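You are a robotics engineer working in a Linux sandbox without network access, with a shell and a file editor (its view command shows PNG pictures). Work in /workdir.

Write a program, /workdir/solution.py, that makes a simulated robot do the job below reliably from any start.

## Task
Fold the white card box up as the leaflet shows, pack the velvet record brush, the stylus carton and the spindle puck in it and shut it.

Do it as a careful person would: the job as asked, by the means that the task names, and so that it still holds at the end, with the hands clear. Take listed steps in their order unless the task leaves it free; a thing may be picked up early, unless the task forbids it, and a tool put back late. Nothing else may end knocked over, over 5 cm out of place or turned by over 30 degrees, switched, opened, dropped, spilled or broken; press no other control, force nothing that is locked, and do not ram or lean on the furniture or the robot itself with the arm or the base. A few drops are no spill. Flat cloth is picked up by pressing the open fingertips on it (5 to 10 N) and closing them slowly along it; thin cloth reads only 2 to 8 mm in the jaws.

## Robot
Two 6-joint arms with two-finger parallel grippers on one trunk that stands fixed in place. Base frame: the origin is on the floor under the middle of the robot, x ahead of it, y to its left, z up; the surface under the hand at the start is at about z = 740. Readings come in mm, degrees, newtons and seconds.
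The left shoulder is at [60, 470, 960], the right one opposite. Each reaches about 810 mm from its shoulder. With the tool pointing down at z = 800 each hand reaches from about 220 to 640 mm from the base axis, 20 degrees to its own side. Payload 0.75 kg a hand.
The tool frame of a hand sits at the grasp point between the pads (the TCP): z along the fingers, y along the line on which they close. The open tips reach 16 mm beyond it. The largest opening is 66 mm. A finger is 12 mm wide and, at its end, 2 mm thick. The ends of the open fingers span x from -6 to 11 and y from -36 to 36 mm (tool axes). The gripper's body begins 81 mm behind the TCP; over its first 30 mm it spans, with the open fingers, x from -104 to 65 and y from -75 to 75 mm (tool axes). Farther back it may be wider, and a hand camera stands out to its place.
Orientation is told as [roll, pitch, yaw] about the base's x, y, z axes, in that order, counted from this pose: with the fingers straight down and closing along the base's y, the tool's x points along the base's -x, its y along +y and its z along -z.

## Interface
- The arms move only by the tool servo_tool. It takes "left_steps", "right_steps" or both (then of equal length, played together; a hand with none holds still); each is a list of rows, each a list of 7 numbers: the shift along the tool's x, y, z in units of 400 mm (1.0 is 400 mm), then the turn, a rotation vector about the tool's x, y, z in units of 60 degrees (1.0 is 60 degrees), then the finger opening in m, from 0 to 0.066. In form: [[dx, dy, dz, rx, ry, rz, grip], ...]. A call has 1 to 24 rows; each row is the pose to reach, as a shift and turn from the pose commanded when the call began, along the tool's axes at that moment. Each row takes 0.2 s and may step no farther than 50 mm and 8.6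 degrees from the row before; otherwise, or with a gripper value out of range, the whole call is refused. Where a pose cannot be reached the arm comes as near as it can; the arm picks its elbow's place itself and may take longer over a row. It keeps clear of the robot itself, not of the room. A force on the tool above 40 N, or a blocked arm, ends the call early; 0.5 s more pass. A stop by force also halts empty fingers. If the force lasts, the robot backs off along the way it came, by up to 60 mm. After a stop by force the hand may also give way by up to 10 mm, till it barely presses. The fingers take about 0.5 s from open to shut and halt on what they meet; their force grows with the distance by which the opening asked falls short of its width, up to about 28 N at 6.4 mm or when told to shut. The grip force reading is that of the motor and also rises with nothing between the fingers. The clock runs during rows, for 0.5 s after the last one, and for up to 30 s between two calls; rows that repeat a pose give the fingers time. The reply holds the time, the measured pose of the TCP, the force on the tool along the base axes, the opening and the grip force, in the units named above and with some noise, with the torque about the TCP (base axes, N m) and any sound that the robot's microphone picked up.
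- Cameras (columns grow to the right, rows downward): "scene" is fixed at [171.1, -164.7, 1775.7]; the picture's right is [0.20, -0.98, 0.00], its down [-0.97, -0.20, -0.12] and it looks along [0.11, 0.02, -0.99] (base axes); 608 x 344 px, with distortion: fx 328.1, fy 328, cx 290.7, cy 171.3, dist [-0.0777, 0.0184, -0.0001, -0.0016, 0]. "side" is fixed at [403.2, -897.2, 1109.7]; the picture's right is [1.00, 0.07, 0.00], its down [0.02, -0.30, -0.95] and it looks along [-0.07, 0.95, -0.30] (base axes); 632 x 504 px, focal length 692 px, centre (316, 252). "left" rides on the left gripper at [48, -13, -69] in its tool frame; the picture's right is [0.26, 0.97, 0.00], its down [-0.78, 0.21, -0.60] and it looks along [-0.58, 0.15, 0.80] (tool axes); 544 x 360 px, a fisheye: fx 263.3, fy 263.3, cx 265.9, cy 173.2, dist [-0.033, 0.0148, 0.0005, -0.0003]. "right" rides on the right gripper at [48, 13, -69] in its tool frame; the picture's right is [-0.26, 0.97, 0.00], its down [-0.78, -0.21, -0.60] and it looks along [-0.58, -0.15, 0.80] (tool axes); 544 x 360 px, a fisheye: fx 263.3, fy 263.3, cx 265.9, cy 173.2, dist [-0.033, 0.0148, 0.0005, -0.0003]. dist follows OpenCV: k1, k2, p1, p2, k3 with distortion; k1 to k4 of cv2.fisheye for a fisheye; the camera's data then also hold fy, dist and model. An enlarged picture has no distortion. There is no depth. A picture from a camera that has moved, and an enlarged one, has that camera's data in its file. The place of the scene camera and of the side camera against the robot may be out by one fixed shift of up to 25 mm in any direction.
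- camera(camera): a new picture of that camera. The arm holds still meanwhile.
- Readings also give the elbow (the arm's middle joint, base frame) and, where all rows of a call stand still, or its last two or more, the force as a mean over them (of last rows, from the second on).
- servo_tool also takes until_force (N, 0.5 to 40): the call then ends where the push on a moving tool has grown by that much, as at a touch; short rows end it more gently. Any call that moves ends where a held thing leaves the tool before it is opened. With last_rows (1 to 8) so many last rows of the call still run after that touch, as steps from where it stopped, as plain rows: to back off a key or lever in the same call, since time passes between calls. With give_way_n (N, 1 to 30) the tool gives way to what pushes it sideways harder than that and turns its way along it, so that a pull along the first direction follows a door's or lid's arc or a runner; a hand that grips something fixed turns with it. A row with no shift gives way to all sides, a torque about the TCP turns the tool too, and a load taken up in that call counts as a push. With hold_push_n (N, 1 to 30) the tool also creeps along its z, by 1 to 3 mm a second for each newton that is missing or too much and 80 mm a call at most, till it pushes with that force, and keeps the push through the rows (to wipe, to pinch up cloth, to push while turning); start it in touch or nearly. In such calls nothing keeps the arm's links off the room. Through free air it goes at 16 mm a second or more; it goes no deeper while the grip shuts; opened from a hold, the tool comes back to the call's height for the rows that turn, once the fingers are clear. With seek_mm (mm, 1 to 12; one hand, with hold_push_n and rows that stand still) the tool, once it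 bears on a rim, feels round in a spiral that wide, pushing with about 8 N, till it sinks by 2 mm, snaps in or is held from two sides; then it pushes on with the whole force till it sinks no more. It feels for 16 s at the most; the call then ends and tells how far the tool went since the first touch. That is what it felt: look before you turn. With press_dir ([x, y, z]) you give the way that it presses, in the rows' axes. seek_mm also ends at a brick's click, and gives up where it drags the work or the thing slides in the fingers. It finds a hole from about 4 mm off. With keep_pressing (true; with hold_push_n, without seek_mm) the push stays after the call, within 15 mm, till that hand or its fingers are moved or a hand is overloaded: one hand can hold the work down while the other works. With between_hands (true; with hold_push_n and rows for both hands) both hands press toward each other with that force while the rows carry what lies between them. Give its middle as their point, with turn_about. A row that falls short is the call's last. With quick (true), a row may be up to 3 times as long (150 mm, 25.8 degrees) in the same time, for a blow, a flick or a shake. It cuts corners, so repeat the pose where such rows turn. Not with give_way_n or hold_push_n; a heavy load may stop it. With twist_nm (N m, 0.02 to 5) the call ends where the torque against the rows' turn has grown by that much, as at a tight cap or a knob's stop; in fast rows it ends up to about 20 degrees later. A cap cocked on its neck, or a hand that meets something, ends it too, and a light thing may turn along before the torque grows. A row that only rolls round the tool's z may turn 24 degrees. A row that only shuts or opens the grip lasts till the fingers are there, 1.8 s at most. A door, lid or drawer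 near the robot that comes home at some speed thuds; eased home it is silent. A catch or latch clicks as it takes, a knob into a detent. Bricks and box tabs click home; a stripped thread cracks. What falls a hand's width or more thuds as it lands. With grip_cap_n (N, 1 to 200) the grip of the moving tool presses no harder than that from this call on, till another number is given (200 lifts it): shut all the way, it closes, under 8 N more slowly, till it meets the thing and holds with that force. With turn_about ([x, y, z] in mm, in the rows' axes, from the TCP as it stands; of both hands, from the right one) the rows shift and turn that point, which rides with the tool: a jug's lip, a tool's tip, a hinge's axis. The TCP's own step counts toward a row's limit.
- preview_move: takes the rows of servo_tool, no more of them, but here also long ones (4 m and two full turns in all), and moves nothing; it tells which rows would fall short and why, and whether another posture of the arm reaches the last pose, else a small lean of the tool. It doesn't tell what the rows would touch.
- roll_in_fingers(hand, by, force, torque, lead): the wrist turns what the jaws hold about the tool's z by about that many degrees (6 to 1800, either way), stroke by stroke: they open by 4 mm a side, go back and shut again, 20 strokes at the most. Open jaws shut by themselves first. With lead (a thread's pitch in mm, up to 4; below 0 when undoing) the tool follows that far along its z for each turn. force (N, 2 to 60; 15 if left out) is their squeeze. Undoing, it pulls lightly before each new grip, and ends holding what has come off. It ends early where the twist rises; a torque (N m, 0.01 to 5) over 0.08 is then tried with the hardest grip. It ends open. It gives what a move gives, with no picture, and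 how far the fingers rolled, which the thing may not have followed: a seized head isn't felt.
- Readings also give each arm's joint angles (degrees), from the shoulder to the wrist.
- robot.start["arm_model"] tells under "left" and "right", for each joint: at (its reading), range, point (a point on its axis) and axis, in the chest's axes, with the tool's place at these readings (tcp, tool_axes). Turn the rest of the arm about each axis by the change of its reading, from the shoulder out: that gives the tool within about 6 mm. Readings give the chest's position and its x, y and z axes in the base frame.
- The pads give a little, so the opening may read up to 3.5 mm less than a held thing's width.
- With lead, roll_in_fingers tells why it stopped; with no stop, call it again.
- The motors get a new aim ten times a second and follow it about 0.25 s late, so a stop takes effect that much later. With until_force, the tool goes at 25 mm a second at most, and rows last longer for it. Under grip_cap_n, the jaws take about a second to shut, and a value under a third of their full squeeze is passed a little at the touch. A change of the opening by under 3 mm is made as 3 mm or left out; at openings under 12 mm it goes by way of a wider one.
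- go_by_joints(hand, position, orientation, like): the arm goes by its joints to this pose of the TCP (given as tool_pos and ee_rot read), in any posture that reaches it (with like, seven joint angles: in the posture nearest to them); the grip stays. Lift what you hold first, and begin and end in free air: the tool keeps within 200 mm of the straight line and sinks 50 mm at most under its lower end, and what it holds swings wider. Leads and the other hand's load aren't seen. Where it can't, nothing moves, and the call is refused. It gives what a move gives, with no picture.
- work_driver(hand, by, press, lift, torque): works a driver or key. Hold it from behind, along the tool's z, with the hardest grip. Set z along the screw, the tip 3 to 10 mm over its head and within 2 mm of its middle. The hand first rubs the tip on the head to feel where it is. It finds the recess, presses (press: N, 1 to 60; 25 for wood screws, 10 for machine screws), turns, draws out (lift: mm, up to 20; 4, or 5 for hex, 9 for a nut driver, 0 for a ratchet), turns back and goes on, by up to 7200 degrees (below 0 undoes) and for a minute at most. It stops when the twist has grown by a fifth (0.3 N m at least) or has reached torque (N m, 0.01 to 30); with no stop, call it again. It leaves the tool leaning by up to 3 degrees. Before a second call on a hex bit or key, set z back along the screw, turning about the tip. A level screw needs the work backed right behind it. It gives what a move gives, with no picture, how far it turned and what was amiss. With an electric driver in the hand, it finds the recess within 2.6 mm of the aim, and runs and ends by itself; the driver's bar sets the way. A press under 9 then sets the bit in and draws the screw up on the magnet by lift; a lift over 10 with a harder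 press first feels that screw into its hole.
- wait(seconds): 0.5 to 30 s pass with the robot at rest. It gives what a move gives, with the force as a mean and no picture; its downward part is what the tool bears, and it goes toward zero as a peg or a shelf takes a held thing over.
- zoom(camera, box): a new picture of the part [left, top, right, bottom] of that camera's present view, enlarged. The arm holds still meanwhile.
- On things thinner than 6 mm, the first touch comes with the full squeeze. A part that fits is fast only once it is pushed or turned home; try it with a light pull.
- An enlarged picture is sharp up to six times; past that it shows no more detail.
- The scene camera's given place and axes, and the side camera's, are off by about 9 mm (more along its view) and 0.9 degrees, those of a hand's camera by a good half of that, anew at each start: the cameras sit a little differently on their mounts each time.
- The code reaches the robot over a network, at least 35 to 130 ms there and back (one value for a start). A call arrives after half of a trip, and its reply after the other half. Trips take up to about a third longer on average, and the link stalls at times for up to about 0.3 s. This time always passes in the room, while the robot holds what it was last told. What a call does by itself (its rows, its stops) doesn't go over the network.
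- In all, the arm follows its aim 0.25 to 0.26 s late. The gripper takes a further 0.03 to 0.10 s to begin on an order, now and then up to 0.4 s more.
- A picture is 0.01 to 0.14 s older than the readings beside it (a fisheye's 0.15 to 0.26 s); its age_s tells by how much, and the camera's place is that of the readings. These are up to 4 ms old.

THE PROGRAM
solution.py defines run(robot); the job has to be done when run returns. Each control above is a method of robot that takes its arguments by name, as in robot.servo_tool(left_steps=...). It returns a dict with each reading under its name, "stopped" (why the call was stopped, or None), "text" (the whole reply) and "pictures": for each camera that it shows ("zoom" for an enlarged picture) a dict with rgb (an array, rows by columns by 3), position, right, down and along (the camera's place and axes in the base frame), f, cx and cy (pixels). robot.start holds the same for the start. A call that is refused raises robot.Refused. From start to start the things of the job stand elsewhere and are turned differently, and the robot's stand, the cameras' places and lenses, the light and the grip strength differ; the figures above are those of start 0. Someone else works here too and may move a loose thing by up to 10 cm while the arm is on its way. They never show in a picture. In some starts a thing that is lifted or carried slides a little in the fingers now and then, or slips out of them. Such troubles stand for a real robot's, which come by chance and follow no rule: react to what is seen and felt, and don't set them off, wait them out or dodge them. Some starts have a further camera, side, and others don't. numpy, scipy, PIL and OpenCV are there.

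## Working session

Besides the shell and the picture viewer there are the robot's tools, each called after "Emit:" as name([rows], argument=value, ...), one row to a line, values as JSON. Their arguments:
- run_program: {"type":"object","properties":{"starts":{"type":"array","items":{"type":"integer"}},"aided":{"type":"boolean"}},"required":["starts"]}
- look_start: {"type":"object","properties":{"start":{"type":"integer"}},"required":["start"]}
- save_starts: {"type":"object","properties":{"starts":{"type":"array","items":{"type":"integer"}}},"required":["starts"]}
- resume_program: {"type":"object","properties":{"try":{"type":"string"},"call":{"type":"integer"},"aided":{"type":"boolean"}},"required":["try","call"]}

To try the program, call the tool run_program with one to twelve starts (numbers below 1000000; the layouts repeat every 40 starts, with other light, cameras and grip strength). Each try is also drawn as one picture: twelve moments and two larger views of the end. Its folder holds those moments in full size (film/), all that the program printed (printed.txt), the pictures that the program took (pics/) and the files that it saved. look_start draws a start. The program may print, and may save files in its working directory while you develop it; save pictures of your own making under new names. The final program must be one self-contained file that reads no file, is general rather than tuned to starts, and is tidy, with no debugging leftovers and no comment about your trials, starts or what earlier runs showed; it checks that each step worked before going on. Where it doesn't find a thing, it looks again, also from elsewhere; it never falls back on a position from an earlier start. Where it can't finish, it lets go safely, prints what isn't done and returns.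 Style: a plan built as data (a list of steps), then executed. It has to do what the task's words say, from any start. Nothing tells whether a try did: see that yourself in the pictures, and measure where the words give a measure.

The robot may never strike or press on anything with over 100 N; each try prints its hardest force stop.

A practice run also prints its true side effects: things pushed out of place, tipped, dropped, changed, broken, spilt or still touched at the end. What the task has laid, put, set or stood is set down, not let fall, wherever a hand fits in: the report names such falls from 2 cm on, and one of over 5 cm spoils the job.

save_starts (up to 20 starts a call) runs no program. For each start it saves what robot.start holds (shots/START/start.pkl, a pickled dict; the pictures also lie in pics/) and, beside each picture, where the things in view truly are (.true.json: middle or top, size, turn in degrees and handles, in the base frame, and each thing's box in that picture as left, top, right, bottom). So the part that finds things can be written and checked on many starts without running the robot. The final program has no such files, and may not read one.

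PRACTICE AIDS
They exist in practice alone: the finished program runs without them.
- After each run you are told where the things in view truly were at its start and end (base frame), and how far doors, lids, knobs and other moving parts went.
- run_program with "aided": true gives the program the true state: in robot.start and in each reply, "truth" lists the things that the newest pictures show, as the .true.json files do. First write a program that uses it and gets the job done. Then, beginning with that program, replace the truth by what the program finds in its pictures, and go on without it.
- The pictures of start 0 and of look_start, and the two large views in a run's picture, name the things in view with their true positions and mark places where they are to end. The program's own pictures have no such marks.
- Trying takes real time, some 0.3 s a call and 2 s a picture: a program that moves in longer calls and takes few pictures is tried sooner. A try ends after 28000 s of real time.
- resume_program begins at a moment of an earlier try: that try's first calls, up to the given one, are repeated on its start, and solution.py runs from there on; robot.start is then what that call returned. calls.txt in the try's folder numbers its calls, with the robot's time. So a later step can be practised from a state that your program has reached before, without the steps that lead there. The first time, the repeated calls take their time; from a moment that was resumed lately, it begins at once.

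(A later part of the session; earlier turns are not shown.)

```bash
cd /workdir && for d in runs/09[34]_start*; do echo "== $d"; grep -n -B3 "let_go.*<unhook" $d/log.txt | grep -E "unhook|!!" | sed -E 's/:[0-9]+//g' | cut -c1-200; done
```

```text
== runs/093_start120
505-!! stopped stopped in row 5 (right hand): the held thing left the tool; the commanded pose is now the measured one
506:  573 let_go<unhook r [  -2.3 -130.7   77.7] e [0.  0.2 0.5] F [ 7  6 -8] o13.4/0.2 box=(396,-8,741,-3,0) BW=40.9
576:  649 let_go<unhook r [  -0.8 -128.7   78. ] e [1.1 1.2 2.6] F [ 6  6 -7] o13.4/0.0 box=(396,-10,741,-3,0) BW=89.0 LID=53.7
== runs/093_start121
508-!! stopped stopped in row 4 (right hand): the held thing left the tool; the commanded pose is now the measured one
509:  578 let_go<unhook r [  -0.1 -128.2   76.1] e [ 0.8 -1.   1.7] F [ 7  4 -6] o12.9/0.1 box=(409,4,741,2,0) BW=43.1
583-!! stopped stopped in row 4 (right hand): the held thing left the tool; the commanded pose is now the measured one
584:  660 let_go<unhook r [   0.9 -128.2   78.6] e [0.4 0.  2.9] F [ 9  6 -7] o13.3/0.1 box=(408,1,741,1,0) brush=(387,17,753,1,0) carton=(373,-34,752,-89,0) puck=(437,-33,751,177,0) BW=89.2 LID=57.3
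== runs/093_start122
478:  555 let_go<unhook r [   0.4 -132.4   76.8] e [ 0.5 -1.2 -0.2] F [ 6  3 -6] o13.9/0.0 FW=89.5
556:  640 let_go<unhook r [   0.8 -131.6   77.6] e [ 2.8 -0.5  1.4] F [ 8  5 -7] o14.2/0.1 box=(395,-3,741,2,0) FW=89.5 LID=54.1
== runs/093_start123
521-!! stopped stopped in row 6 (right hand): the held thing left the tool; the commanded pose is now the measured one
522:  600 let_go<unhook r [   0.8 -125.4   76.7] e [0.9 0.4 1.7] F [ 9  6 -6] o13.0/0.1 BW=40.8 LID=33.8
589:  675 let_go<unhook r [  -0.  -131.7   76.4] e [ 0.5 -0.6  0.3] F [10  5 -7] o13.9/0.0 BW=89.6 LID=53.9
== runs/093_start124
493:  560 let_go<unhook r [  -2.  -130.2   76.3] e [-0.1 -0.5 -0.4] F [ 8  5 -6] o14.2/0.0 FW=89.5
573:  647 let_go<unhook r [  -0.1 -129.5   75.7] e [ 0.1 -0.  -0.5] F [ 6  6 -7] o14.2/0.2 
== runs/093_start125
542-!! stopped stopped in row 5 (right hand): the held thing left the tool; the commanded pose is now the measured one
543:  618 let_go<unhook r [  -0.  -124.9   76.2] e [1.4 1.8 1.9] F [ 9  5 -7] o14.2/0.1 BW=40.2 LID=32.9
615-!! stopped stopped in row 4 (right hand): the held thing left the tool; the commanded pose is now the measured one
616:  700 let_go<unhook r [   1.3 -130.7   76.9] e [ 1.1 -0.4  1.4] F [ 8  4 -8] o12.5/0.0 box=(409,-11,741,4,0) brush=(386,3,753,-176,0) carton=(378,-51,752,-85,0) puck=(437,-46,752,-163,0) BW=88.7
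== runs/093_start126
515-!! stopped stopped in row 4 (right hand): the held thing left the tool; the commanded pose is now the measured one
516:  589 let_go<unhook r [   0.7 -129.5   76.4] e [ 3.4 -0.9  1. ] F [ 9  5 -5] o12.6/0.1 box=(420,-21,741,1,0) BW=41.9
583-!! stopped stopped in row 5 (right hand): the held thing left the tool; the commanded pose is now the measured one
584:  663 let_go<unhook r [  -2.  -130.2   78.1] e [ 2.1 -0.1  2.8] F [ 9  5 -6] o14.3/0.1 box=(420,-24,741,1,0) brush=(406,-8,753,1,0) carton=(390,-56,752,-89,0) puck=(450,-59,751,65,0) BW=88.3
== runs/093_start127
509:  578 let_go<unhook r [  -0.1 -131.3   75.5] e [-0.  -1.  -1.1] F [ 8  5 -7] o13.6/0.1 FW=89.5
606:  684 let_go<unhook r [  -1.3 -131.    77. ] e [0.5 0.2 0.3] F [ 8  4 -7] o13.9/0.1 FW=89.5 LID=53.7
649:  723 let_go<unhook r [   0.6 -130.    76.1] e [ 2.2  0.5 -0.6] F [ 8  5 -6] o14.3/0.1 
== runs/093_start128
514-!! stopped stopped in row 4 (right hand): the held thing left the tool; the commanded pose is now the measured one
515:  586 let_go<unhook r [   0.7 -126.3   77.7] e [ 1.8 -0.1  3.4] F [ 8  5 -6] o12.8/0.1 box=(402,-2,741,-1,0) BW=43.1
586:  663 let_go<unhook r [  -0.7 -130.2   74.9] e [ 1.4  0.3 -1.4] F [ 8  5 -6] o13.8/0.1 LID=54.2
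== runs/093_start129
495:  562 let_go<unhook r [   1.3 -129.3   76.2] e [ 0.9  0.4 -0.6] F [ 8  6 -6] o14.2/0.0 FW=89.5
564:  637 let_go<unhook r [   0.5 -131.8   76.6] e [ 0.5 -0.8  0.3] F [ 7  5 -7] o14.0/0.0 FW=89.5 LID=53.7
== runs/094_start130
487:  560 let_go<unhook r [  -0.6 -129.5   76.2] e [-0.6  0.2 -0.6] F [ 7  5 -6] o13.9/0.1 
555:  634 let_go<unhook r [   1.1 -130.4   75.8] e [-0.3  1.  -0.6] F [ 7  5 -5] o14.3/0.0 LID=53.4
== runs/094_start131
494:  569 let_go<unhook r [   1.6 -130.2   75.6] e [ 1.5 -0.1 -1.3] F [ 8  5 -5] o13.9/0.0 FW=89.5
563:  641 let_go<unhook r [   2.9 -129.8   78. ] e [2.  1.4 1.6] F [ 8  4 -6] o13.9/0.1 BW=89.6 LID=54.3
== runs/094_start132
507:  580 let_go<unhook r [  -1.2 -130.1   75.4] e [-0.4 -0.  -1.8] F [ 8  6 -7] o13.9/0.1 
574:  651 let_go<unhook r [   0.2 -130.3   77.1] e [-1.3  0.1  0.4] F [ 7  5 -6] o14.3/0.2 LID=54.8
== runs/094_start133
512:  581 let_go<unhook r [  -0.9 -130.7   75.4] e [ 1.3 -1.1 -1.6] F [ 7  5 -6] o13.9/0.2 FW=89.5
578:  649 let_go<unhook r [  -0.1 -130.6   76.6] e [ 0.8 -0.4  0.2] F [ 7  5 -6] o13.9/0.1 LID=52.8
== runs/094_start134
490:  555 let_go<unhook r [  -0.6 -131.9   77.1] e [ 2.  -1.3  0.7] F [ 9  5 -8] o14.3/0.1 
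561:  630 let_go<unhook r [   0.1 -131.5   76.3] e [ 1.  -1.1  0.1] F [ 8  6 -7] o14.0/0.1 LID=54.1
== runs/094_start135
523:  591 let_go<unhook r [  -0.5 -130.1   76. ] e [ 1.8 -2.  -1. ] F [ 9  5 -7] o14.2/0.1 
604:  679 let_go<unhook r [  -0.5 -127.9   77.3] e [1.6 1.5 1.3] F [ 8  5 -7] o14.4/0.0 box=(397,-3,741,-2,0)
== runs/094_start136
510:  571 let_go<unhook r [  -0.4 -131.6   76. ] e [ 0.1  0.2 -1. ] F [ 8  5 -6] o13.5/0.0 FW=89.5
631:  702 let_go<unhook r [  -0.5 -129.7   76.4] e [-0.   0.5  0.1] F [ 8  5 -6] o14.3/0.0 BW=89.4 LID=54.7
== runs/094_start137
509:  586 let_go<unhook r [  -0.1 -129.7   76.4] e [ 0.5 -2.8 -0.2] F [11  4 -7] o15.2/5.0 box=(431,-62,768,4,3) RBE=92.6 LBE=92.9
603:  686 let_go<unhook r [  -2.6 -129.2   74.1] e [-1.3  0.6 -2.9] F [10  3 -7] o14.1/0.0 LID=52.6
== runs/094_start138
496:  565 let_go<unhook r [  -2.1 -130.7   77. ] e [-1.2  0.2  0.3] F [ 8  5 -7] o13.7/0.1 FW=89.5
563:  636 let_go<unhook r [   0.5 -129.6   77.6] e [-0.1  1.1  1.2] F [ 8  5 -7] o14.5/0.1 
== runs/094_start139
517:  579 let_go<unhook r [  -1.9 -127.4   75.9] e [ 0.1  2.3 -0.6] F [ 7  5 -6] o14.0/0.1 FW=89.5
585:  652 let_go<unhook r [  -2.8 -131.1   76.2] e [-0.8 -0.7  0.4] F [ 7  6 -6] o14.0/0.1 LID=53.7
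```

```bash
cd /workdir && cat src/i_fold.py
```

```text
# ---------------------------------------------------------------- folding with one hand

SET_SHARE = 0.63                    # how much of a further bend a crease keeps
PRESS = 20.0
DWELL = 9.0                         # seconds for which a crease is held bent, so that it keeps more


def rim_in_hand(length, angle, inset, roll):
    """Where a panel's rim lies from the inner finger's end: across the jaws and up along them."""
    rim = np.array([length * cosd(angle) + inset, length * sind(angle) - CARD / 2])
    return rim @ [cosd(roll), sind(roll)], rim @ [-sind(roll), cosd(roll)]


def span_at(length, angle, inset, roll):
    """The span at which the outer finger holds a panel at this angle."""
    if angle - roll > 90:
        return (CARD / 2 * (1 + cosd(angle)) + inset * sind(angle)) / sind(angle - roll)
    across, up = rim_in_hand(length, angle, inset, roll)
    return across + CARD / 2 * sind(angle - roll) - 0.07 * max(up, 0)


@dataclass
class Pinch(Step):
    """Fold a panel up stroke by stroke, far beyond the angle at which it is to rest.

    The inner finger holds the card down beside the crease. The outer one sticks to the panel's rim
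    and takes it along while the hand rolls over the inner finger's end.
    """
    name: str
    rest: float                     # the least angle at which it is to rest
    bend: float                     # how far a stroke bends it at the most
    squeeze: float = None           # how far a last squeeze bends it, where the strokes are not enough
    deep: float = 44.0              # how far from the crease the inner finger stands for that
    flip: int = 1
    along: float = 0.0
    station: tuple = MAIN_STATION
    hand = "left"
    inset = 40.0

    @property
    def title(self):
        return f"fold the {self.name}"

    @property
    def length(self):
        return PANELS[self.name].length

    @property
    def ranges(self):
        return [{self.name: (0, 104)}] + [{ear: (-56, 8)} for ear in carried_by(self.name)[1:]]

    def angle(self, box):
        return max(box.angle[self.name], 0)

    def aim(self, crease, inset, z, roll, span, **rest):
        axes = crease.axes @ Ry(-roll) @ Rz(-90 * self.flip) @ DOWN
        return Aim(crease(-inset, self.along, z), axes, span, -self.flip, **rest)

    def poses(self, box):
        crease = box.crease(self.name)
        stages = [(4, 1.5, -2.7, WIDE), (4, 60, 0, WIDE), (4, 1.5, 30, WIDE)] + [(self.deep, 1.5, 45, 16)] * (self.bend > 90)
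        return [(self.hand, self.aim(crease, *stage)) for stage in stages]

    def done(self, job):
        return self.angle(job.box) >= job.enough(self.name, self.rest)

    def do(self, job):
        hand, more = self.hand, 0.0
        for _ in range(9):
            bring(job, self)
            job.watch(other(hand))
            job.approach(hand, self.aim(job.box.crease(self.name), min(self.inset, 20), 0, 0, WIDE), other(hand))
            squeezing, last = self.squeeze and self.angle(job.box) > 68, False
            try:
                if squeezing:
                    last = self.press_over(job, min(self.squeeze + more, self.squeeze + 6))
                else:
                    last = self.stroke(job, self.bend + more) and not self.squeeze
            except Trouble as trouble:
                print(f"A stroke on the {self.name} broke off: {trouble}")
            job.bends[self.name] += last
            for _ in range(3):
                with suppress(Trouble):
                    self.come_off(job)
                    break
            job.hover(hand, job.arms[hand].aim)
            job.look(*HANDS, ranges=self.ranges[:None if squeezing else 1])
            if self.done(job):
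                return
            more += last * min((self.rest + 2 - self.angle(job.box)) / SET_SHARE, 8)

    def set_on(self, job, deepest, roll):
        """Set the open hand astride the panel and press. Returns the crease as the hand has found it, and the inset."""
        angle, crease = self.angle(job.box), Box(job.box.place).crease(self.name)
        inset = min(WIDE - self.length * cosd(angle) - CARD / 2 * sind(angle) - 4.3, deepest)
        job.press(self.hand, self.aim(crease, inset, CARD / 2, roll, WIDE), PRESS)
        u, along, z = crease.local(job.arms[self.hand].aim.point)
        return crease.child((0, along - self.along, z), np.eye(3)), -u

    def come_off(self, job):
        """Roll the fingers upright before the push ends, for a rolled one may take the card along.

        They open on the way: opened wide at once, the outer one would catch on the panel's rim and lever it back.
        """
        arm, crease = job.arms[self.hand], Box(job.box.place).crease(self.name)
        level = self.aim(crease, 0, 0, 0, WIDE)
        erect = level.axes[:, 2] @ arm.aim.axes[:, 2]
        held = replace(arm.aim.seen_as(level), span=arm.opening, grip=None, push=-0.8 * PRESS * (erect < cosd(10)) * Z)
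        eased = min(max(self.length * cosd(65) - crease.local(held.point)[0] * erect, held.span + 4), WIDE)
        opening = [replace(held, span=span) for span in np.linspace(held.span, eased, int((eased - held.span) / 6) + 2)]
        upright = replace(level, point=held.point, push=held.push)
        job.arms.move(self.hand, *opening, rest=0)
        job.arms.move(self.hand, replace(held.toward(upright, 0.85), span=WIDE, grip=None),
                      upright.moved(8 * Z, push=np.zeros(3)), grip_cap_n=200)
        arm.bias[:] = 0

    def stroke(self, job, goal):
        """Returns whether the stroke was to reach the goal."""
        arms, hand, length, start = job.arms, self.hand, self.length, self.angle(job.box)
        first, last, cap, short = (-2.7, 30, 10, 8) if start < 10 else (0, 45, 7, 5)
        crease, inset = self.set_on(job, self.inset, first)
        push, up = crease.axes @ [-4, 0, -PRESS], rim_in_hand(length, start, inset, first)[1]
        path = []
        for roll in np.linspace(first, last, int((last - first) / 2.9) + 1):
            angle = roll + np.degrees(np.arcsin(min((up + inset * sind(roll) + CARD / 2 * cosd(roll)) / length, 0.9999)))
            span = span_at(length, angle, inset, roll)
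            path.append(self.aim(crease, inset, 1.2 * sind(roll), roll, span, grip=span - short,
                                 push=push - 0.7 * cap * sind(roll) * Z))
            if angle > goal:
                break
        arms.move(hand, path[0], rest=3, grip_cap_n=cap)
        arms.move(hand, *path[1:], rest=0)
        if inset > 19 and goal > max(angle, 125) and span > span_at(length, goal - 6, inset, roll):
            spans = np.linspace(span, span_at(length, goal, inset, roll), int(span / 5) + 2)[1:]
            arms.move(hand, *(self.aim(crease, inset, 1.2 * sind(roll), roll, s, grip=s - 4, push=push) for s in spans),
                      rest=3, grip_cap_n=16)
            arms.wait(DWELL)
            angle = goal
        return angle >= goal

    def press_over(self, job, goal):
        """Lean the outer finger on the upright panel and squeeze it down."""
        arms, hand = job.arms, self.hand
        crease, inset = self.set_on(job, self.deep, 0)

        def rolled(span, inward=2, **rest):
            return self.aim(crease, inset, 1.2 * sind(45), 45, span, push=crease.axes @ [-inward, 0, -PRESS], **rest)

        half_way = span_at(self.length, 136, inset, 45)
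        arms.move(hand, rolled(WIDE), swing=4)
        arms.move(hand, *map(rolled, np.linspace(WIDE, half_way, 8)[1:]), rest=2)
        slid_to = -crease.local(arms[hand].now(rolled(half_way)).point)[0]
        end = span_at(self.length, goal, min(inset, slid_to + 1), 45) - 1
        spans = end + 2 + (half_way - end - 2) * 0.75 ** np.arange(1, 12)
        arms.move(hand, *(rolled(span, 3, grip=end) for span in spans), grip_cap_n=20)
        arms.wait(DWELL)
        return True


@dataclass
class Curl(Pinch):
    """Bend the front wall's far end up a little, so that a finger gets under it."""
    hand = "right"
    inset = 3.5
    ranges = [{"wall top": (0, 18)}]

    def angle(self, box):
        return max(box.angle["wall top"] + box.angle["inner wall"], 0)


# ---------------------------------------------------------------- folding with both hands

def hold_down(job, hand, where, force=16.0, flat=True):
    """Keep the box still with a fingertip at the aim that where(box) gives."""
    job.approach(hand, where(job.box), other(hand), height=120)
    job.press(hand, where(job.box), force, flat)


@dataclass
class Ear(Step):
    """Turn an ear in while the other hand holds the card down: first swept round, then squeezed against its side."""
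    name: str
    rest: float                     # the least angle at which it is to rest
    bend: float
    station = MAIN_STATION

    def __post_init__(self):
        self.title, self.ranges = f"turn the {self.name} in", [{self.name: (-56, 104)}]
        self.sx, self.sy = np.sign(PANELS[self.name].crease)
        self.hand = "left" if self.sy > 0 else "right"

    def holder(self, box):
        y, heading = (-115, 80) if self.sy > 0 else (45, -80)
        return fingertip(box.frame(0, y, CARD), box.frame.axes @ Rz(heading) @ Ry(-22) @ DOWN)

    def aim(self, box, angle, finger, radius=38.0, span=WIDE, squeezing=False):
        """The inner (1) or the outer finger (-1) on the ear's outside; squeezing, the outer one backs the side wall."""
        x, y = 87 - radius * sind(angle) + 1.5 * cosd(angle), 78.2 + radius * cosd(angle) + 1.5 * sind(angle)
        axes = box.frame.axes @ Rx(-20 * self.sy) @ Rz(90 * self.sy) @ DOWN
        return Aim(box.frame(self.sx * x, self.sy * y, 11), axes, span - x * squeezing, finger * self.sx * self.sy, 1)

    def poses(self, box):
        aims = [self.aim(box, -56, -1, 50), self.aim(box, 95, -1), self.aim(box, 20, 1, 42), self.aim(box, 125, 1),
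                self.aim(box, self.bend, 1, span=88.5, squeezing=True)]
        return [(self.hand, aim) for aim in aims] + [(other(self.hand), self.holder(box))]

    def done(self, job):
        return job.box.angle[self.name] >= job.enough(self.name, self.rest)

    def do(self, job):
        hand, bend, side = self.hand, self.bend, PANELS[self.name].parent
        job.watch(hand)
        hold_down(job, other(hand), self.holder)
        job.approach(hand, self.aim(job.box, 0, -1))
        for _ in range(5):
            start = job.box.angle[self.name]
            squeezed = start > 35
            if squeezed:
                self.squeeze(job, bend)
                moved = {self.name: (start - 8, 104)}
            else:
                self.sweep(job)
                moved = {side: (min(job.box.angle[side], 90) - 3, job.box.angle[side] + 1), self.name: (start - 8, 64)}
            job.bends[self.name] += squeezed
            job.hover(hand, job.arms[hand].aim)
            job.look(hand, ranges=[moved])
            if self.done(job):
                break
            bend = min(bend + squeezed * (self.rest + 3 - job.box.angle[self.name]) / SET_SHARE, 170)
        job.let_go(other(hand))

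    def sweep(self, job):
        box, start = job.box, min(job.box.angle[self.name], 0)
        job.travel(self.hand, self.aim(box, min(start - 22, -56), -1, 50))
        job.arms.move(self.hand, *(self.aim(box, angle, -1) for angle in np.linspace(start, 95, 7)), step=8)
        job.arms.move(self.hand, *(self.aim(box, angle, -1) for angle in (70, 45, 22)), step=12)

    def squeeze(self, job, bend):
        arms, hand, box, start = job.arms, self.hand, job.box, job.box.angle[self.name]

        def between(angle, side):
            return self.aim(box, angle, 1, span=side, squeezing=True)

        job.travel(hand, self.aim(box, start - 27, 1, 42))
        arms.settle(hand)
        arms.move(hand, *(self.aim(box, angle, 1) for angle in np.linspace(start, 125, 5)), step=8)
        arms.move(hand, *(between(125, side) for side in np.linspace(114, 90, 4)))
        arms.move(hand, *(between(angle, 88.5) for angle in np.linspace(125, bend, 6)[1:]), step=4, rest=10, grip_cap_n=14)
        arms.move(hand, *(between(angle, 90) for angle in (145, 130, 115, 100)),
                  self.aim(box, 85, 1), self.aim(box, 66, 1), step=10, grip_cap_n=200)


class FrontWall(Step):
    """Raise the front wall, roll its far end over the ears and squeeze it home until the tabs click.

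    Of two creases in a row the softer one takes all the bend, so the finger always pushes close to the one that is to bend.
    """

    title = "roll the front wall over the ears"
    station = MAIN_STATION
    ranges = [{"front wall": (0, 90), "wall top": (0, 90)}]
    RAISED = [{"front wall": (0, 60), "wall top": (0, 27)}]
    HOME = {"front wall": 89.5, "wall top": 86, "inner wall": 93.5,
            **dict.fromkeys(("right side", "left side", "right front ear", "left front ear"), 89.5)}
    PUSH = [(10, 44), (22, 44), (35, 44), (50, 44), (65, 40), (80, 32), (95, 24)]       # wall, lean of the finger
    # the inner finger's way round the wall's upper crease and its distance from it, span, push
    ROLL = [(28, 16, 50, 12), (52, 16, 46, 12), (76, 16.5, 40, 13), (98, 17, 34, 15), (112, 17.5, 28, 17)]
    DOWN_INSIDE = [(117, 32, 33, 5), (121, 42, 42, 3), (135, 43, 34, 3)]

    @staticmethod
    def holder(box):
        return fingertip(box.frame(0, 40, CARD), box.frame.axes @ Rx(-32) @ DOWN)

    @staticmethod
    def astride(box, y, z, span, lean=0, finger=1, **rest):
        return Aim(box.frame(0, y, z), box.frame.axes @ Rx(lean) @ DOWN, span, finger, **rest)

    def under_rim(self, box, wall, curl, push=0.0):
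        """The back of the shut fingers under the rim of the wall's curled end."""
        end = box.folded({"front wall": wall, "wall top": 0, "inner wall": curl}).panel("inner wall")
        y, z = box.frame.local(end(PANELS["inner wall"].length, 0, -CARD / 2))[1:]
        return self.astride(box, y + 2, max(z - 12, 3), 0, 40, push=push * box.frame.axes[:, 1])

    def behind(self, box, wall, lean, span=0.0, finger=1):
        """A finger's end on the outside of the wall itself."""
        y, z = box.frame.local(box.folded({"front wall": wall}).panel("front wall")(45, 0, -CARD))[1:]
        return self.astride(box, y, z, span, lean, finger)

    def over_top(self, box, angle, radius, span, push):
        """The inner finger pressing the end of the upright wall round its upper crease."""
        y, z = box.frame.local(box.folded({"front wall": 90}).crease("wall top").origin)[1:]
        return self.astride(box, y + radius * sind(angle), z + radius * cosd(angle), span,
                            push=push * box.frame.axes @ [0, max(cosd(angle + 12), 0.15), -sind(angle + 12)])

    def poses(self, box):
        aims = [self.under_rim(box, 0, 10).moved(-25 * Y), self.behind(box, *self.PUSH[0]).moved(-9 * Y),
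                self.astride(box, -41, 54, 56), self.astride(box, -62, 14, 21, -6)]
        return [("right", aim) for aim in aims] + [("left", self.holder(box))]

    @staticmethod
    def curl(box):
        return box.angle["wall top"] + box.angle["inner wall"]

    def done(self, job):
        return job.box.angle["front wall"] > 83 and self.curl(job.box) > 168

    def do(self, job):
        job.watch("right")
        hold_down(job, "left", self.holder, 22)
        job.look("right", held=True)
        if job.box.angle["front wall"] < 30 and self.curl(job.box) < 60:
            self.lift(job)
        if self.curl(job.box) < 60:
            self.roll_over(job)
        else:
            self.push_up(job)
        self.squeeze_home(job)
        job.let_go("left")
        if job.arms.heard.count("click") < 2:
            raise Trouble("the tabs have not clicked home")
        for name, angle in self.HOME.items():
            job.tracker.expect(name, angle, 0.2)
        job.locked.update(self.HOME)
        job.watch(*HANDS)
        job.look(*HANDS)

    def lift(self, job):
        """Lift the wall by its end until the finger gets under the wall itself, and push it upright."""
        arms, box = job.arms, job.box
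        start, curl, back = box.angle["front wall"], self.curl(box), box.frame.axes[:, 1]
        job.travel("right", self.under_rim(box, start, curl).moved(-16 * back))
        arms.settle("right")
        rise = [(start, curl), (start + 3, curl + 10), (max(start, 16), curl + 15), (32, curl + 20)]
        push = [self.behind(box, *stage) for stage in self.PUSH]
        arms.move("right", *(self.under_rim(box, *stage, 3) for stage in rise), push[0].moved(-9 * back), step=6, rest=0)
        arms.move("right", *push, step=7, rest=5)
        arms.move("right", *push[:2:-1], push[3].moved(-55 * back), step=14)
        job.hover("right", Aim(box.frame(-75, -90, 0), box.frame.axes @ DOWN), 170)
        job.look("right", ranges=self.RAISED, held=True)
        if job.box.angle["front wall"] < 30:
            raise Trouble("the front wall has not come up")

    def roll_over(self, job):
        arms, box = job.arms, job.box
        start, back = box.angle["front wall"], box.frame.axes[:, 1]
        push = [self.behind(box, start, 44), *(self.behind(box, *stage) for stage in self.PUSH if stage[0] > start + 5)]
        job.travel("right", push[0].moved(-45 * back))
        arms.move("right", *push, step=10, rest=0)
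        top = replace(self.over_top(box, 2, 14, 0, 0), push=2 * back)
        arms.move("right", *(replace(top, span=span) for span in np.linspace(0, 50, 9)), step=5, swing=4)
        arms.move("right", *(self.over_top(box, *stage) for stage in self.ROLL), step=4, rest=4)
        arms.move("right", *(self.over_top(box, *stage) for stage in self.DOWN_INSIDE), step=4)

    def push_up(self, job):
        """Raise a wall whose end is bent well over: the outer finger behind it, the inner one above that end."""
        arms, box, start = job.arms, job.box, min(job.box.angle["front wall"], 80)
        first = self.behind(box, start, 40, WIDE, -1).moved(box.frame.axes @ [0, -10, 0])
        job.travel("right", first.moved(-50 * first.axes[:, 2]))
        arms.move("right", first, *(self.behind(box, wall, 40, WIDE, -1) for wall in np.linspace(start, 89, 5)), step=7)
        arms.move("right", *(self.behind(box, 89, *stage, -1) for stage in ((35, 56), (28, 51), (15, 46), (4, 45))), step=4, swing=3)
        arms.move("right", *(self.over_top(box, *stage) for stage in self.DOWN_INSIDE[1:]), step=4)

    def squeeze_home(self, job):
        """Squeeze the doubled wall and rock the hand: one way lifts the tabs over the floor, the other drives them in."""
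        arms, box = job.arms, job.box

        def squeezing(lean, span, grip=0):
            return self.astride(box, -83.3, 15, span, lean, -1, grip=grip)

        arms.move("right", self.astride(box, -56, 17, 28, -2), self.astride(box, -62, 14, 21, -6), step=4)
        arms.heard = ""
        arms.move("right", squeezing(-6, 17), rest=3, grip_cap_n=200)
        for stroke in range(5):
            if stroke and arms["right"].opening < 11:
                arms.move("right", squeezing(-6, 13, 13), squeezing(7, 13, 13), swing=4)
            for lean in (7, -7):
                arms.move("right", squeezing(lean, arms["right"].opening), swing=3, rest=3)
            if arms.heard.count("click") > 1:
                break
        arms.move("right", self.astride(box, -90, 15, 30, 0, -1), rest=3)
        arms.move("right", arms["right"].aim.moved(80 * Z))
```

```bash
cd /workdir && cat src/d_eye.py src/e_room.py
```

```text
# ---------------------------------------------------------------- pictures

def sample(image, pixels, outside=np.nan):
    """Values of an image at an array of pixel positions."""
    flat = np.asarray(pixels, np.float32).reshape(-1, 2)
    rows = np.resize(flat, (len(flat) // 1024 + 1, 1024, 2))
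    values = cv2.remap(image, rows, None, cv2.INTER_LINEAR, borderValue=(outside,) * 4)
    return values.reshape(-1, *image.shape[2:])[:len(flat)].reshape(*pixels.shape[:-1], *image.shape[2:])


def blurred(image, sigma):
    return cv2.GaussianBlur(image, (0, 0), sigma)


def disc(size):
    return cv2.getStructuringElement(cv2.MORPH_ELLIPSE, (size, size))


class View:
    """A picture with its camera; q are the joint readings of the arm that carries the camera, if one does."""

    def __init__(self, camera, picture, q=None):
        self.camera, self.lens, self.q = camera, picture, q
        axes = np.array([picture[key] for key in ("right", "down", "along")], float).T
        self.told = Frame(np.array(picture["position"], float), Rotation.from_matrix(axes).as_matrix())
        self.frame = self.told
        self.rgb = picture["rgb"].astype(np.float32)
        pale = blurred(np.maximum(1.5 * self.rgb[..., 2] - 0.5 * self.rgb[..., 0], 0), 0.6)
        white = np.percentile(pale, 98)
        self.pale = pale / white
        dark = (blurred(self.rgb.max(2), 1) < (0.27 + 0.17 * self.near_fingers()) * white).astype(np.uint8)
        self.hidden = cv2.dilate(cv2.morphologyEx(dark, cv2.MORPH_OPEN, disc(9)), disc(7)).astype(np.float32)
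        self.behind_arms = np.zeros_like(self.hidden)
        self.slopes = {}

    def silhouette(self, bodies, margin):
        """The part of the picture that some convex bodies, given by their corners, may cover."""
        mask = np.zeros(self.rgb.shape[:2], np.uint8)
        for pixels in map(self.pixels, bodies):
            if pixels[:, 0].max() > -999:
                cv2.fillConvexPoly(mask, cv2.convexHull(pixels[pixels[:, 0] > -999].astype(np.int32)), 1)
        return cv2.dilate(mask, disc(2 * margin + 1)).astype(np.float32)

    def near_fingers(self):
        """The part of the picture in which the open fingers of the camera's own hand may lie."""
        finger = np.array([(x, WIDE / 2 + y, -back) for back in range(0, 80, 4) for y in (0, 0.2 * back, 1.3 + 0.45 * back)
                           for x in np.linspace(-5 - 0.58 * back, 5 + 0.31 * back, 5)])
        sides = (1, -1) if self.camera in HANDS else ()
        return self.silhouette([forward(self.camera, self.q)(TIP + finger * [1, side, 1]) for side in sides], 22)

    def filled_from(self, another):
        """This view of a fixed camera, with what the arms hide taken from another where that shows it."""
        clear = self.behind_arms + another.behind_arms == 0
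        toned = another.rgb * np.median(self.rgb[clear] / (another.rgb[clear] + 0.5), axis=0)
        view = View(self.camera, {**self.lens, "rgb": np.where((self.behind_arms > another.behind_arms)[..., None], toned, self.rgb)})
        view.frame, view.behind_arms = self.frame, self.behind_arms * another.behind_arms
        return view

    def pixels(self, points):
        """Where points of the base frame lie in the picture."""
        lens, local = self.lens, self.frame.local(points)
        across, depth = local[..., :2], local[..., 2:]
        radius = np.linalg.norm(across, axis=-1, keepdims=True) + 1e-9
        off_axis = np.arctan2(radius, depth)
        if lens.get("model") == "fisheye":
            flat = across / radius * off_axis * np.polyval([*lens["dist"][::-1], 1], off_axis ** 2)
        else:
            flat = across / np.maximum(depth, 1)
            if lens.get("model"):
                k1, k2, p1, p2, k3 = lens["dist"]
                r2 = (flat ** 2).sum(-1, keepdims=True)
                flat = flat * (np.polyval([k3, k2, k1, 1], r2) + 2 * flat @ [[p2], [p1]]) + r2 * [p2, p1]
        pixels = flat * [lens["f"], lens.get("fy", lens["f"])] + [lens["cx"], lens["cy"]]
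        return np.where(off_axis < 1.15, pixels, -1e3)

    def shows(self, pixels):
        """Whether the picture shows anything but the black gripper at these pixels."""
        return sample(self.hidden, pixels, 1.0) < 0.1

    def sees(self, points):
        """Whether points are hidden neither by the gripper nor by the robot's plate."""
        rise = self.frame.origin - points
        passes = [points[..., 0] + rise[..., 0] * np.clip((z - points[..., 2]) / rise[..., 2], 0, 1)
                  for z in (PLATE_BOTTOM, PLATE_TOP)]
        return self.shows(self.pixels(points)) & (np.minimum(*passes) > PLATE_FRONT + 6)

    def past_fingers(self, points):
        """Whether the lines of sight to all these points pass the open fingers of the camera's own hand."""
        if self.q is None:
            return True
        tool, rays = forward(self.camera, self.q), unit(points - self.frame.origin) @ self.frame.axes @ self.told.axes.T
        sight = self.told.origin + np.vstack([rays * far for far in range(45, 110, 6)])
        return Aim(tool(TIP), tool.axes, WIDE).gap(sight) > 0

    def agreement(self, pixels, normals, sigma):
        """How well the picture darkens along the normals at these pixels, from -1 to 1."""
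        if sigma not in self.slopes:
            smooth = blurred(np.sqrt(self.pale), sigma)
            slope = -np.dstack(np.gradient(smooth)[::-1]) * sigma
            slope /= np.linalg.norm(slope, axis=2, keepdims=True) + 0.04
            self.slopes[sigma] = (slope * (blurred(self.hidden, sigma / 2) < 0.3)[..., None]).astype(np.float32)
        along = (sample(self.slopes[sigma], pixels, 0.0) * normals).sum(-1)
        return along * abs(along)

    def nearest_edges(self, pixels, normals, window):
        """How far along each normal the nearest clear step from white to dark lies, and whether one does."""
        steps = np.arange(-window - 2, window + 2.1, 0.5)
        line = pixels[:, None] + normals[:, None] * steps[:, None]
        aside = normals[:, None, ::-1] * [1.7, -1.7]
        profile = sum(sample(self.pale, line + aside * k) for k in (-1, 0, 1)) / 3
        drop = np.nan_to_num(profile[:, :-4] - profile[:, 4:])
        steps, rows = steps[2:-2], np.arange(len(pixels))
        best = (drop * np.exp(-0.4 * (steps / window) ** 2))[:, 1:-1].argmax(1) + 1
        for _ in range(2):
            best = np.clip(best + np.argmax([drop[rows, best + k] for k in (-1, 0, 1)], 0) - 1, 1, len(steps) - 2)
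        before, peak, after = (drop[rows, best + k] for k in (-1, 0, 1))
        offset = steps[best] + 0.25 * np.clip((before - after) / np.minimum(before - 2 * peak + after, -1e-4), -1, 1)
        found = (peak >= np.maximum(before, after)) & (peak > 0.03 + 0.12 * np.nan_to_num(profile[rows, best]))
        return offset, found & self.shows(pixels + normals * offset[:, None])


class Rims:
    """Points on the rims of some panels that a view should show as steps from white to dark."""

    def __init__(self, view, box, names=PANELS):
        panel = np.concatenate([[name] * len(SOLIDS[name].rims) for name in names])
        points = np.vstack([box.panel(name)(SOLIDS[name].rims[:, :3]) for name in names])
        along = np.vstack([SOLIDS[name].rims[:, 3:6] @ box.panel(name).axes.T for name in names])
        doubt = np.concatenate([SOLIDS[name].rims[:, 6] for name in names])
        eye = view.frame.origin
        rays, far = unit(points - eye), np.linalg.norm(points - eye, axis=1)
        aside = unit(np.cross(rays, along))
        keep = np.flatnonzero(view.sees(points) & (abs((rays * along).sum(1)) < 0.95))
        fan = rays[keep] + aside[keep] * np.array([0, -2.2, -0.9, 0.9, 2.2])[:, None, None] / view.lens["f"]
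        meets, white = (a.reshape(5, -1) for a in box.strike(eye, fan.reshape(-1, 3)))
        way = 1.0 * (white[1] & white[2] & ~white[3]) - (white[4] & white[3] & ~white[2])
        clear = (way != 0) & (meets[0] > far[keep] - 2)
        keep, way = keep[clear], way[clear]
        self.panel, self.points, self.doubt = panel[keep], points[keep], doubt[keep]
        self.pixels = view.pixels(self.points)
        normals = unit(view.pixels(self.points + along[keep]) - self.pixels)[:, ::-1] * [1, -1]
        darker = view.pixels(self.points + aside[keep] * way[:, None]) - self.pixels
        self.normals = normals * np.sign((normals * darker).sum(1, keepdims=True))


def screws(axes, points):
    """Motions, as (shift of the origin, turn), of turns by one degree about axes through points."""
    axes = np.radians(np.atleast_2d(axes))
    return np.c_[np.cross(points, axes), axes]


def slides(axes):
    return np.c_[axes, np.zeros_like(axes)]


class Tracker:
    """One Kalman filter for the errors of the joints and cameras, the place of the box and its folds."""

    SLOT = {"left": np.arange(12), "right": np.arange(12, 24), "scene": np.arange(24, 30),
            "place": np.arange(30, 33), **{name: np.array([33 + i]) for i, name in enumerate(CREASES)}}
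    JITTER = np.array([0.4, 0.4, 0.4, 0.12, 0.12, 0.12])    # what the calibration leaves in each picture

    def __init__(self):
        arm = [1.2, 1.2, 1.5, 2.2, 2.2, 2.2, 3, 3, 3, 0.45, 0.45, 0.45]
        self.state = np.zeros(33 + len(CREASES))
        self.doubt = np.diag(np.r_[arm, arm, [16] * 3, [0.8] * 3, 300, 300, 90, [0.2] * len(CREASES)] ** 2)

    @property
    def box(self):
        return Box(self.state[self.SLOT["place"]], {name: self.state[self.SLOT[name][0]] for name in CREASES})

    def offsets(self, hand):
        return self.state[self.SLOT[hand][:6]]

    def spread(self, name):
        return np.sqrt(self.doubt.diagonal()[self.SLOT[name]])

    def expect(self, name, value, spread):
        """Forget what was known of the place or of a crease, and expect this instead."""
        slot = self.SLOT[name]
        self.state[slot] = value
        self.doubt[slot, :] = self.doubt[:, slot] = 0
        self.doubt[slot, slot] = np.square(spread)

    def loosen(self, name, spread):
        self.doubt[self.SLOT[name], self.SLOT[name]] += np.square(spread)

    def touch(self, hand, q, offset, height):
        """Learn from a point of the tool that bears on a surface of known height."""
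        position, axes, pivots, pivot_axes = chain(hand, q + self.offsets(hand))
        point, slope = position + axes @ offset, np.zeros(len(self.state))
        slope[self.SLOT[hand][:6]] = np.radians(np.cross(pivot_axes, point - pivots))[:, 2]
        gain = self.doubt @ slope / (slope @ self.doubt @ slope + 0.7 ** 2)
        self.state += gain * (height - point[2])
        self.doubt -= np.outer(gain, slope @ self.doubt)

    def aim_view(self, view, jitter=0.0):
        """Give the view its corrected camera. Returns how each of its errors would move that camera."""
        errors = self.state[self.SLOT[view.camera]]
        camera, axes, joints = view.told, np.eye(3), np.zeros((0, 6))
        if view.camera in HANDS:
            read = forward(view.camera, view.q)
            position, axes, pivots, pivot_axes = chain(view.camera, view.q + errors[:6])
            camera = Frame(position, axes).child(read.local(camera.origin), read.axes.T @ camera.axes)
            joints = screws(pivot_axes, pivots)
        mount = errors[-6:] + jitter
        view.frame = Frame(camera.origin + axes @ mount[:3], turn(axes @ mount[3:]) @ camera.axes)
        return np.vstack([joints, slides(axes.T), screws(axes.T, view.frame.origin)])

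    def hunt(self, views, reach, swing, step, names=PANELS):
        """Look for the box within a reach and a swing of its place, and expect it where it fits best."""
        box = self.box
        shifts = np.arange(-(reach // step), reach // step + 1) * step
        shifts = np.array(list(product(shifts, shifts, [0])), float)
        yaws = np.arange(-(swing // (step / 3)), swing // (step / 3) + 1) * step / 3
        score = np.zeros((len(yaws), len(shifts)))
        for view in views:
            self.aim_view(view)
            for i, yaw in enumerate(yaws):
                rims = Rims(view, box.moved(box.place + [0, 0, yaw]), names)
                if len(rims.points):
                    scale = view.lens["f"] / np.median(np.linalg.norm(rims.points - view.frame.origin, axis=1))
                    few = slice(None, None, 2)
                    score[i] += view.agreement(view.pixels(rims.points[few] + shifts[:, None]), rims.normals[few],
                                               round(max(0.55 * step * scale, 1.2), 1)).sum(1)
        i, j = np.unravel_index(score.argmax(), score.shape)
        self.expect("place", box.place + [*shifts[j, :2], yaws[i]], [step + 2, step + 2, step / 3 + 1])

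    def scan(self, views, ranges):
        """Try the angles of some creases together over their ranges, and expect those that fit best."""
        box, names = self.box, carried_by(*ranges)
        for view in views:
            self.aim_view(view)

        def folds(angles):
            """The two creases round the narrow wall top cannot be told apart, and are tried as one."""
            folds = dict(zip(ranges, angles))
            return {**folds, "inner wall": folds["wall top"]} if "wall top" in folds else folds

        def score(angles, names, cell=1):
            """How much edge the panels explain; the rims within one cell of a picture count as one."""
            total = 0.0
            for view in views:
                rims = Rims(view, box.folded(folds(angles)), names)
                _, cells, counts = np.unique((rims.pixels // cell) @ [1, 4096], return_inverse=True, return_counts=True)
                total += ((view.agreement(rims.pixels, rims.normals, 1.5) - 0.12) / counts[cells]).sum()
            return total

        step = 2.0 if len(ranges) == 1 else 3.0
        grid = product(*(np.arange(low, high + 1, step / (1 + (name == "wall top"))) for name, (low, high) in ranges.items()))
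        rivals = []
        for angles in sorted(grid, key=lambda angles: -score(angles, names)):
            if len(rivals) < 5 and all(abs(np.subtract(angles, rival)).max() > 14 for rival in rivals):
                rivals.append(angles)
        rivals.append([np.clip(box.angle[name], *limits) for name, limits in ranges.items()])
        for name, angle in folds(max(rivals, key=lambda angles: score(angles, PANELS, 8))).items():
            self.expect(name, angle, 4.0)

    def fit(self, views, windows=(7, 4, 3, 3)):
        """Fit the model to the edges in the views. Returns the rim points in view and which of them fit."""
        n, count = len(self.state), len(views)
        prior = np.r_[self.state, np.zeros(6 * count)]
        known = block_diag(np.linalg.inv(self.doubt), np.diag(np.tile(self.JITTER ** -2, count)))
        state = prior.copy()
        for window in windows:
            box, parts = self.box, []
            for k, view in enumerate(views):
                own = n + 6 * k + np.arange(6)
                motions = self.aim_view(view, state[own])
                rims = Rims(view, box)
                offset, found = view.nearest_edges(rims.pixels, rims.normals, window)
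                pull = np.stack([((view.pixels(rims.points + axis) - rims.pixels) * rims.normals).sum(1)
                                 for axis in np.eye(3)], 1)
                wrench = np.c_[pull, np.cross(rims.points, pull)]
                slope = np.zeros((len(offset), len(state)))
                slope[:, self.SLOT[view.camera]] = -wrench @ motions.T
                slope[:, own] = -wrench @ motions[-6:].T
                slope[:, self.SLOT["place"]] = wrench @ np.vstack([slides([X, Y]), screws(Z, box.frame.origin)]).T
                for name in CREASES:
                    crease, moves = box.crease(name), np.isin(rims.panel, carried_by(name))
                    slope[:, self.SLOT[name]] = wrench @ screws(-crease.axes[:, 1], crease.origin).T * moves[:, None]
                noise = np.hypot(0.4, rims.doubt * np.linalg.norm(pull, axis=1))
                parts.append((slope, offset, noise, found, rims.panel))
            slope, offset, noise, found, panel = map(np.concatenate, zip(*parts))
            change, scale = np.zeros(len(state)), np.maximum(1.5 * noise, window / 3.5)
            for k in range(5):
                misfit = offset - slope @ change
                weight = found / (1 + (misfit / scale / (1 if k else 3)) ** 2) ** 2 / (1.6 * scale) ** 2
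                total = known + slope.T @ (slope * weight[:, None])
                change = np.linalg.solve(total, slope.T @ (weight * offset) - known @ (state - prior))
            state += change
            self.state = state[:n].copy()
        self.doubt = np.linalg.inv(total)[:n, :n]
        return panel, found & (abs(misfit) < 2.5 * noise)


# ---------------------------------------------------------------- the table and the things on it

class Chart:
    """A view redrawn from above for one level: rows run along x, columns along y."""

    def __init__(self, view, low, high, level, cell):
        self.low, self.cell = np.array(low, float), cell
        x, y = np.mgrid[low[0]:high[0]:cell, low[1]:high[1]:cell]
        self.points = np.dstack([x, y, np.full_like(x, TABLE + level, float)])
        pixels = view.pixels(self.points)
        self.rgb = sample(view.rgb, pixels, 0.0)
        self.pale = sample(view.pale, pixels, 0.0)
        self.seen = sample(view.behind_arms, pixels, 1.0) == 0

    def disc(self, size):
        return disc(int(size / self.cell) | 1)

    def value(self, image, points, outside):
        return sample(image, ((points[..., :2] - self.low) / self.cell)[..., ::-1], outside)


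def gold_lettering(chart):
    red, green, blue = cv2.split(chart.rgb)
    ground = cv2.morphologyEx(chart.rgb, cv2.MORPH_OPEN, chart.disc(15))
    return (green > ground[..., 1] + 28) & (ground[..., 0] > 1.2 * ground[..., 2]) & (green > 1.08 * blue)


def green_card(chart):
    red, green, blue = cv2.split(chart.rgb)
    return (green > 1.1 * red + 4) & (green > 1.1 * blue + 4)


def red_plastic(chart):
    red, green, blue = cv2.split(chart.rgb)
    return (red - 2 * green + blue > 0.28 * red + 10) & (red > 1.25 * blue)


@dataclass(eq=False)
class Item:
    """A thing to be packed. It is known by a coloured mark of some length and width at some height."""
    name: str
    size: tuple
    mark: callable
    mark_size: tuple
    squeeze: float
    berth: tuple                    # its place (x, y, yaw) in the box
    place: np.ndarray = None        # its place on the table
    level: float = 0.0              # of what it stands on

    @property
    def round(self):
        return self.size[0] == self.size[1]

    @property
    def top(self):
        return np.r_[self.place[:2], TABLE + self.level + self.size[2]]

    def outline(self, place=None, room=(0, 0)):
        """Points round its foot, with some room added along and across it."""
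        half = np.array(self.size[:2]) / 2 + room
        ring = unit(np.c_[cosd(np.arange(0, 360, 15)), sind(np.arange(0, 360, 15))])
        ring = ring if self.round and max(room) <= 0 else ring / abs(ring).max(1, keepdims=True)
        return on_table(*(self.place if place is None else place))(np.c_[ring * half, np.zeros(len(ring))])

    def gap(self, another, place=None):
        """How far it lies, or would lie at some place, from another item."""
        points = on_table(*another.place).local(self.outline(place))[:, :2]
        return (abs(points) - np.array(another.size[:2]) / 2).max(1).min()

    def find(self, view, room, middle, reach, lift=0.0):
        """Its place (x, y, yaw) as the view shows it on the table within a reach of some middle, or None."""
        length, width, height = self.mark_size
        chart = Chart(view, np.subtract(middle[:2], reach), np.add(middle[:2], reach), height + lift, 1.0)
        chart.rgb = blurred(chart.rgb, 0.8)
        on_top = room.edge_gap(chart.points + 30 * X) > min(-15, room.edge_gap(np.asarray(middle)) - 60)
        mask = self.mark(chart) & on_top & (room.leaflet_gap(chart.points) > 0)
        mask = cv2.morphologyEx(mask.astype(np.uint8), cv2.MORPH_CLOSE, chart.disc(7))
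        best, least = None, 1.0
        for contour in cv2.findContours(mask, cv2.RETR_EXTERNAL, cv2.CHAIN_APPROX_NONE)[0]:
            spot, sides, angle = cv2.minAreaRect(contour[..., ::-1])
            misfit = np.hypot((max(sides) - length) / 17, (min(sides) - width) / 15)
            filled = cv2.contourArea(cv2.convexHull(contour)) / (sides[0] * sides[1] + 1)
            place = np.r_[chart.low + spot, 0 if self.round else wrap(angle + 90 * (sides[1] > sides[0]), 180)]
            whole = abs(contour - reach).max() < reach - 8 and view.past_fingers(self.outline(place, (-4, -4)) + Z * (height + lift))
            if misfit < least and filled > 0.6 and whole:
                best, least = place, misfit
        return best


def make_items():
    return [Item("velvet record brush", (90, 30, 20), gold_lettering, (62, 8, 20), 10, (0, 20, 0)),
            Item("stylus carton", (52, 38, 18), green_card, (54, 40, 9), 6, (-30, -36, 90)),
            Item("spindle puck", (38, 38, 17), red_plastic, (40, 39, 9), 10, (30, -36, 90))]


class Room:
    """The table's near and right edges and the leaflet that stands on it, as a view from above shows them."""

    LEAFLET_LEAN = 0.5              # how far the leaflet falls back for each mm of height

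    def __init__(self, view, box):
        chart = self.chart = Chart(view, (150, -600), (900, 650), 0, 3.0)
        x, y = chart.points[:, 0, 0], chart.points[0, :, 1]
        rays = unit(chart.points - view.frame.origin).reshape(-1, 3)
        blank = np.isfinite(box.strike(view.frame.origin, rays)[0]).reshape(chart.seen.shape)
        free = cv2.erode((chart.seen & ~blank).astype(np.uint8), chart.disc(22)) > 0
        tone = blurred(np.log(chart.rgb + 10), 1.0)

        def edge(axis, along, start, band):
            """The first long straight line across the table from a start on down an axis, or where the view ends."""
            change = np.ma.array(abs(np.gradient(tone, axis=axis)).max(2), mask=~(free & band))
            lines = (np.ma.median(change, axis=1 - axis).filled(1) > 0.022) | (change.count(1 - axis) < 15)
            return along[lines & (along < start)].max(initial=along[0])

        self.right = edge(1, y, min(box.place[1] - 250, -150), (abs(x - 480) < 180)[:, None])
        self.near = edge(0, x, 400, ((y > self.right + 20) & (y < 400))[None, :])
        table = np.median(chart.pale[(abs(x - 470) < 130)[:, None] & (y > self.right) & (y < 0) & free])
        paper = (chart.pale > (table + 0.75) / 2) & free & (x > 440)[:, None] & (y > self.right + 30)
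        paper = cv2.morphologyEx(paper.astype(np.uint8), cv2.MORPH_CLOSE, chart.disc(15))
        paper = cv2.morphologyEx(paper, cv2.MORPH_OPEN, chart.disc(45))
        for contour in cv2.findContours(paper, cv2.RETR_EXTERNAL, cv2.CHAIN_APPROX_SIMPLE)[0]:
            ahead = contour[:, 0, 1] < contour[:, 0, 1].min() + 170 / chart.cell
            cv2.fillConvexPoly(paper, cv2.convexHull(contour[ahead]), 1)
        paper = np.maximum.accumulate(paper, axis=0)
        outside, inside = (cv2.distanceTransform(mask, cv2.DIST_L2, 5) for mask in (1 - paper, paper))
        self.gap = np.minimum(outside - inside, 300) * chart.cell

    def leaflet_gap(self, points):
        """How far points lie from the leaflet."""
        return self.chart.value(self.gap, points - (points[..., 2:] - TABLE) * self.LEAFLET_LEAN * X, 300.0)

    def edge_gap(self, points):
        """How far points lie inside the table's edges."""
        return np.minimum(points[..., 0] - self.near, points[..., 1] - self.right)
```

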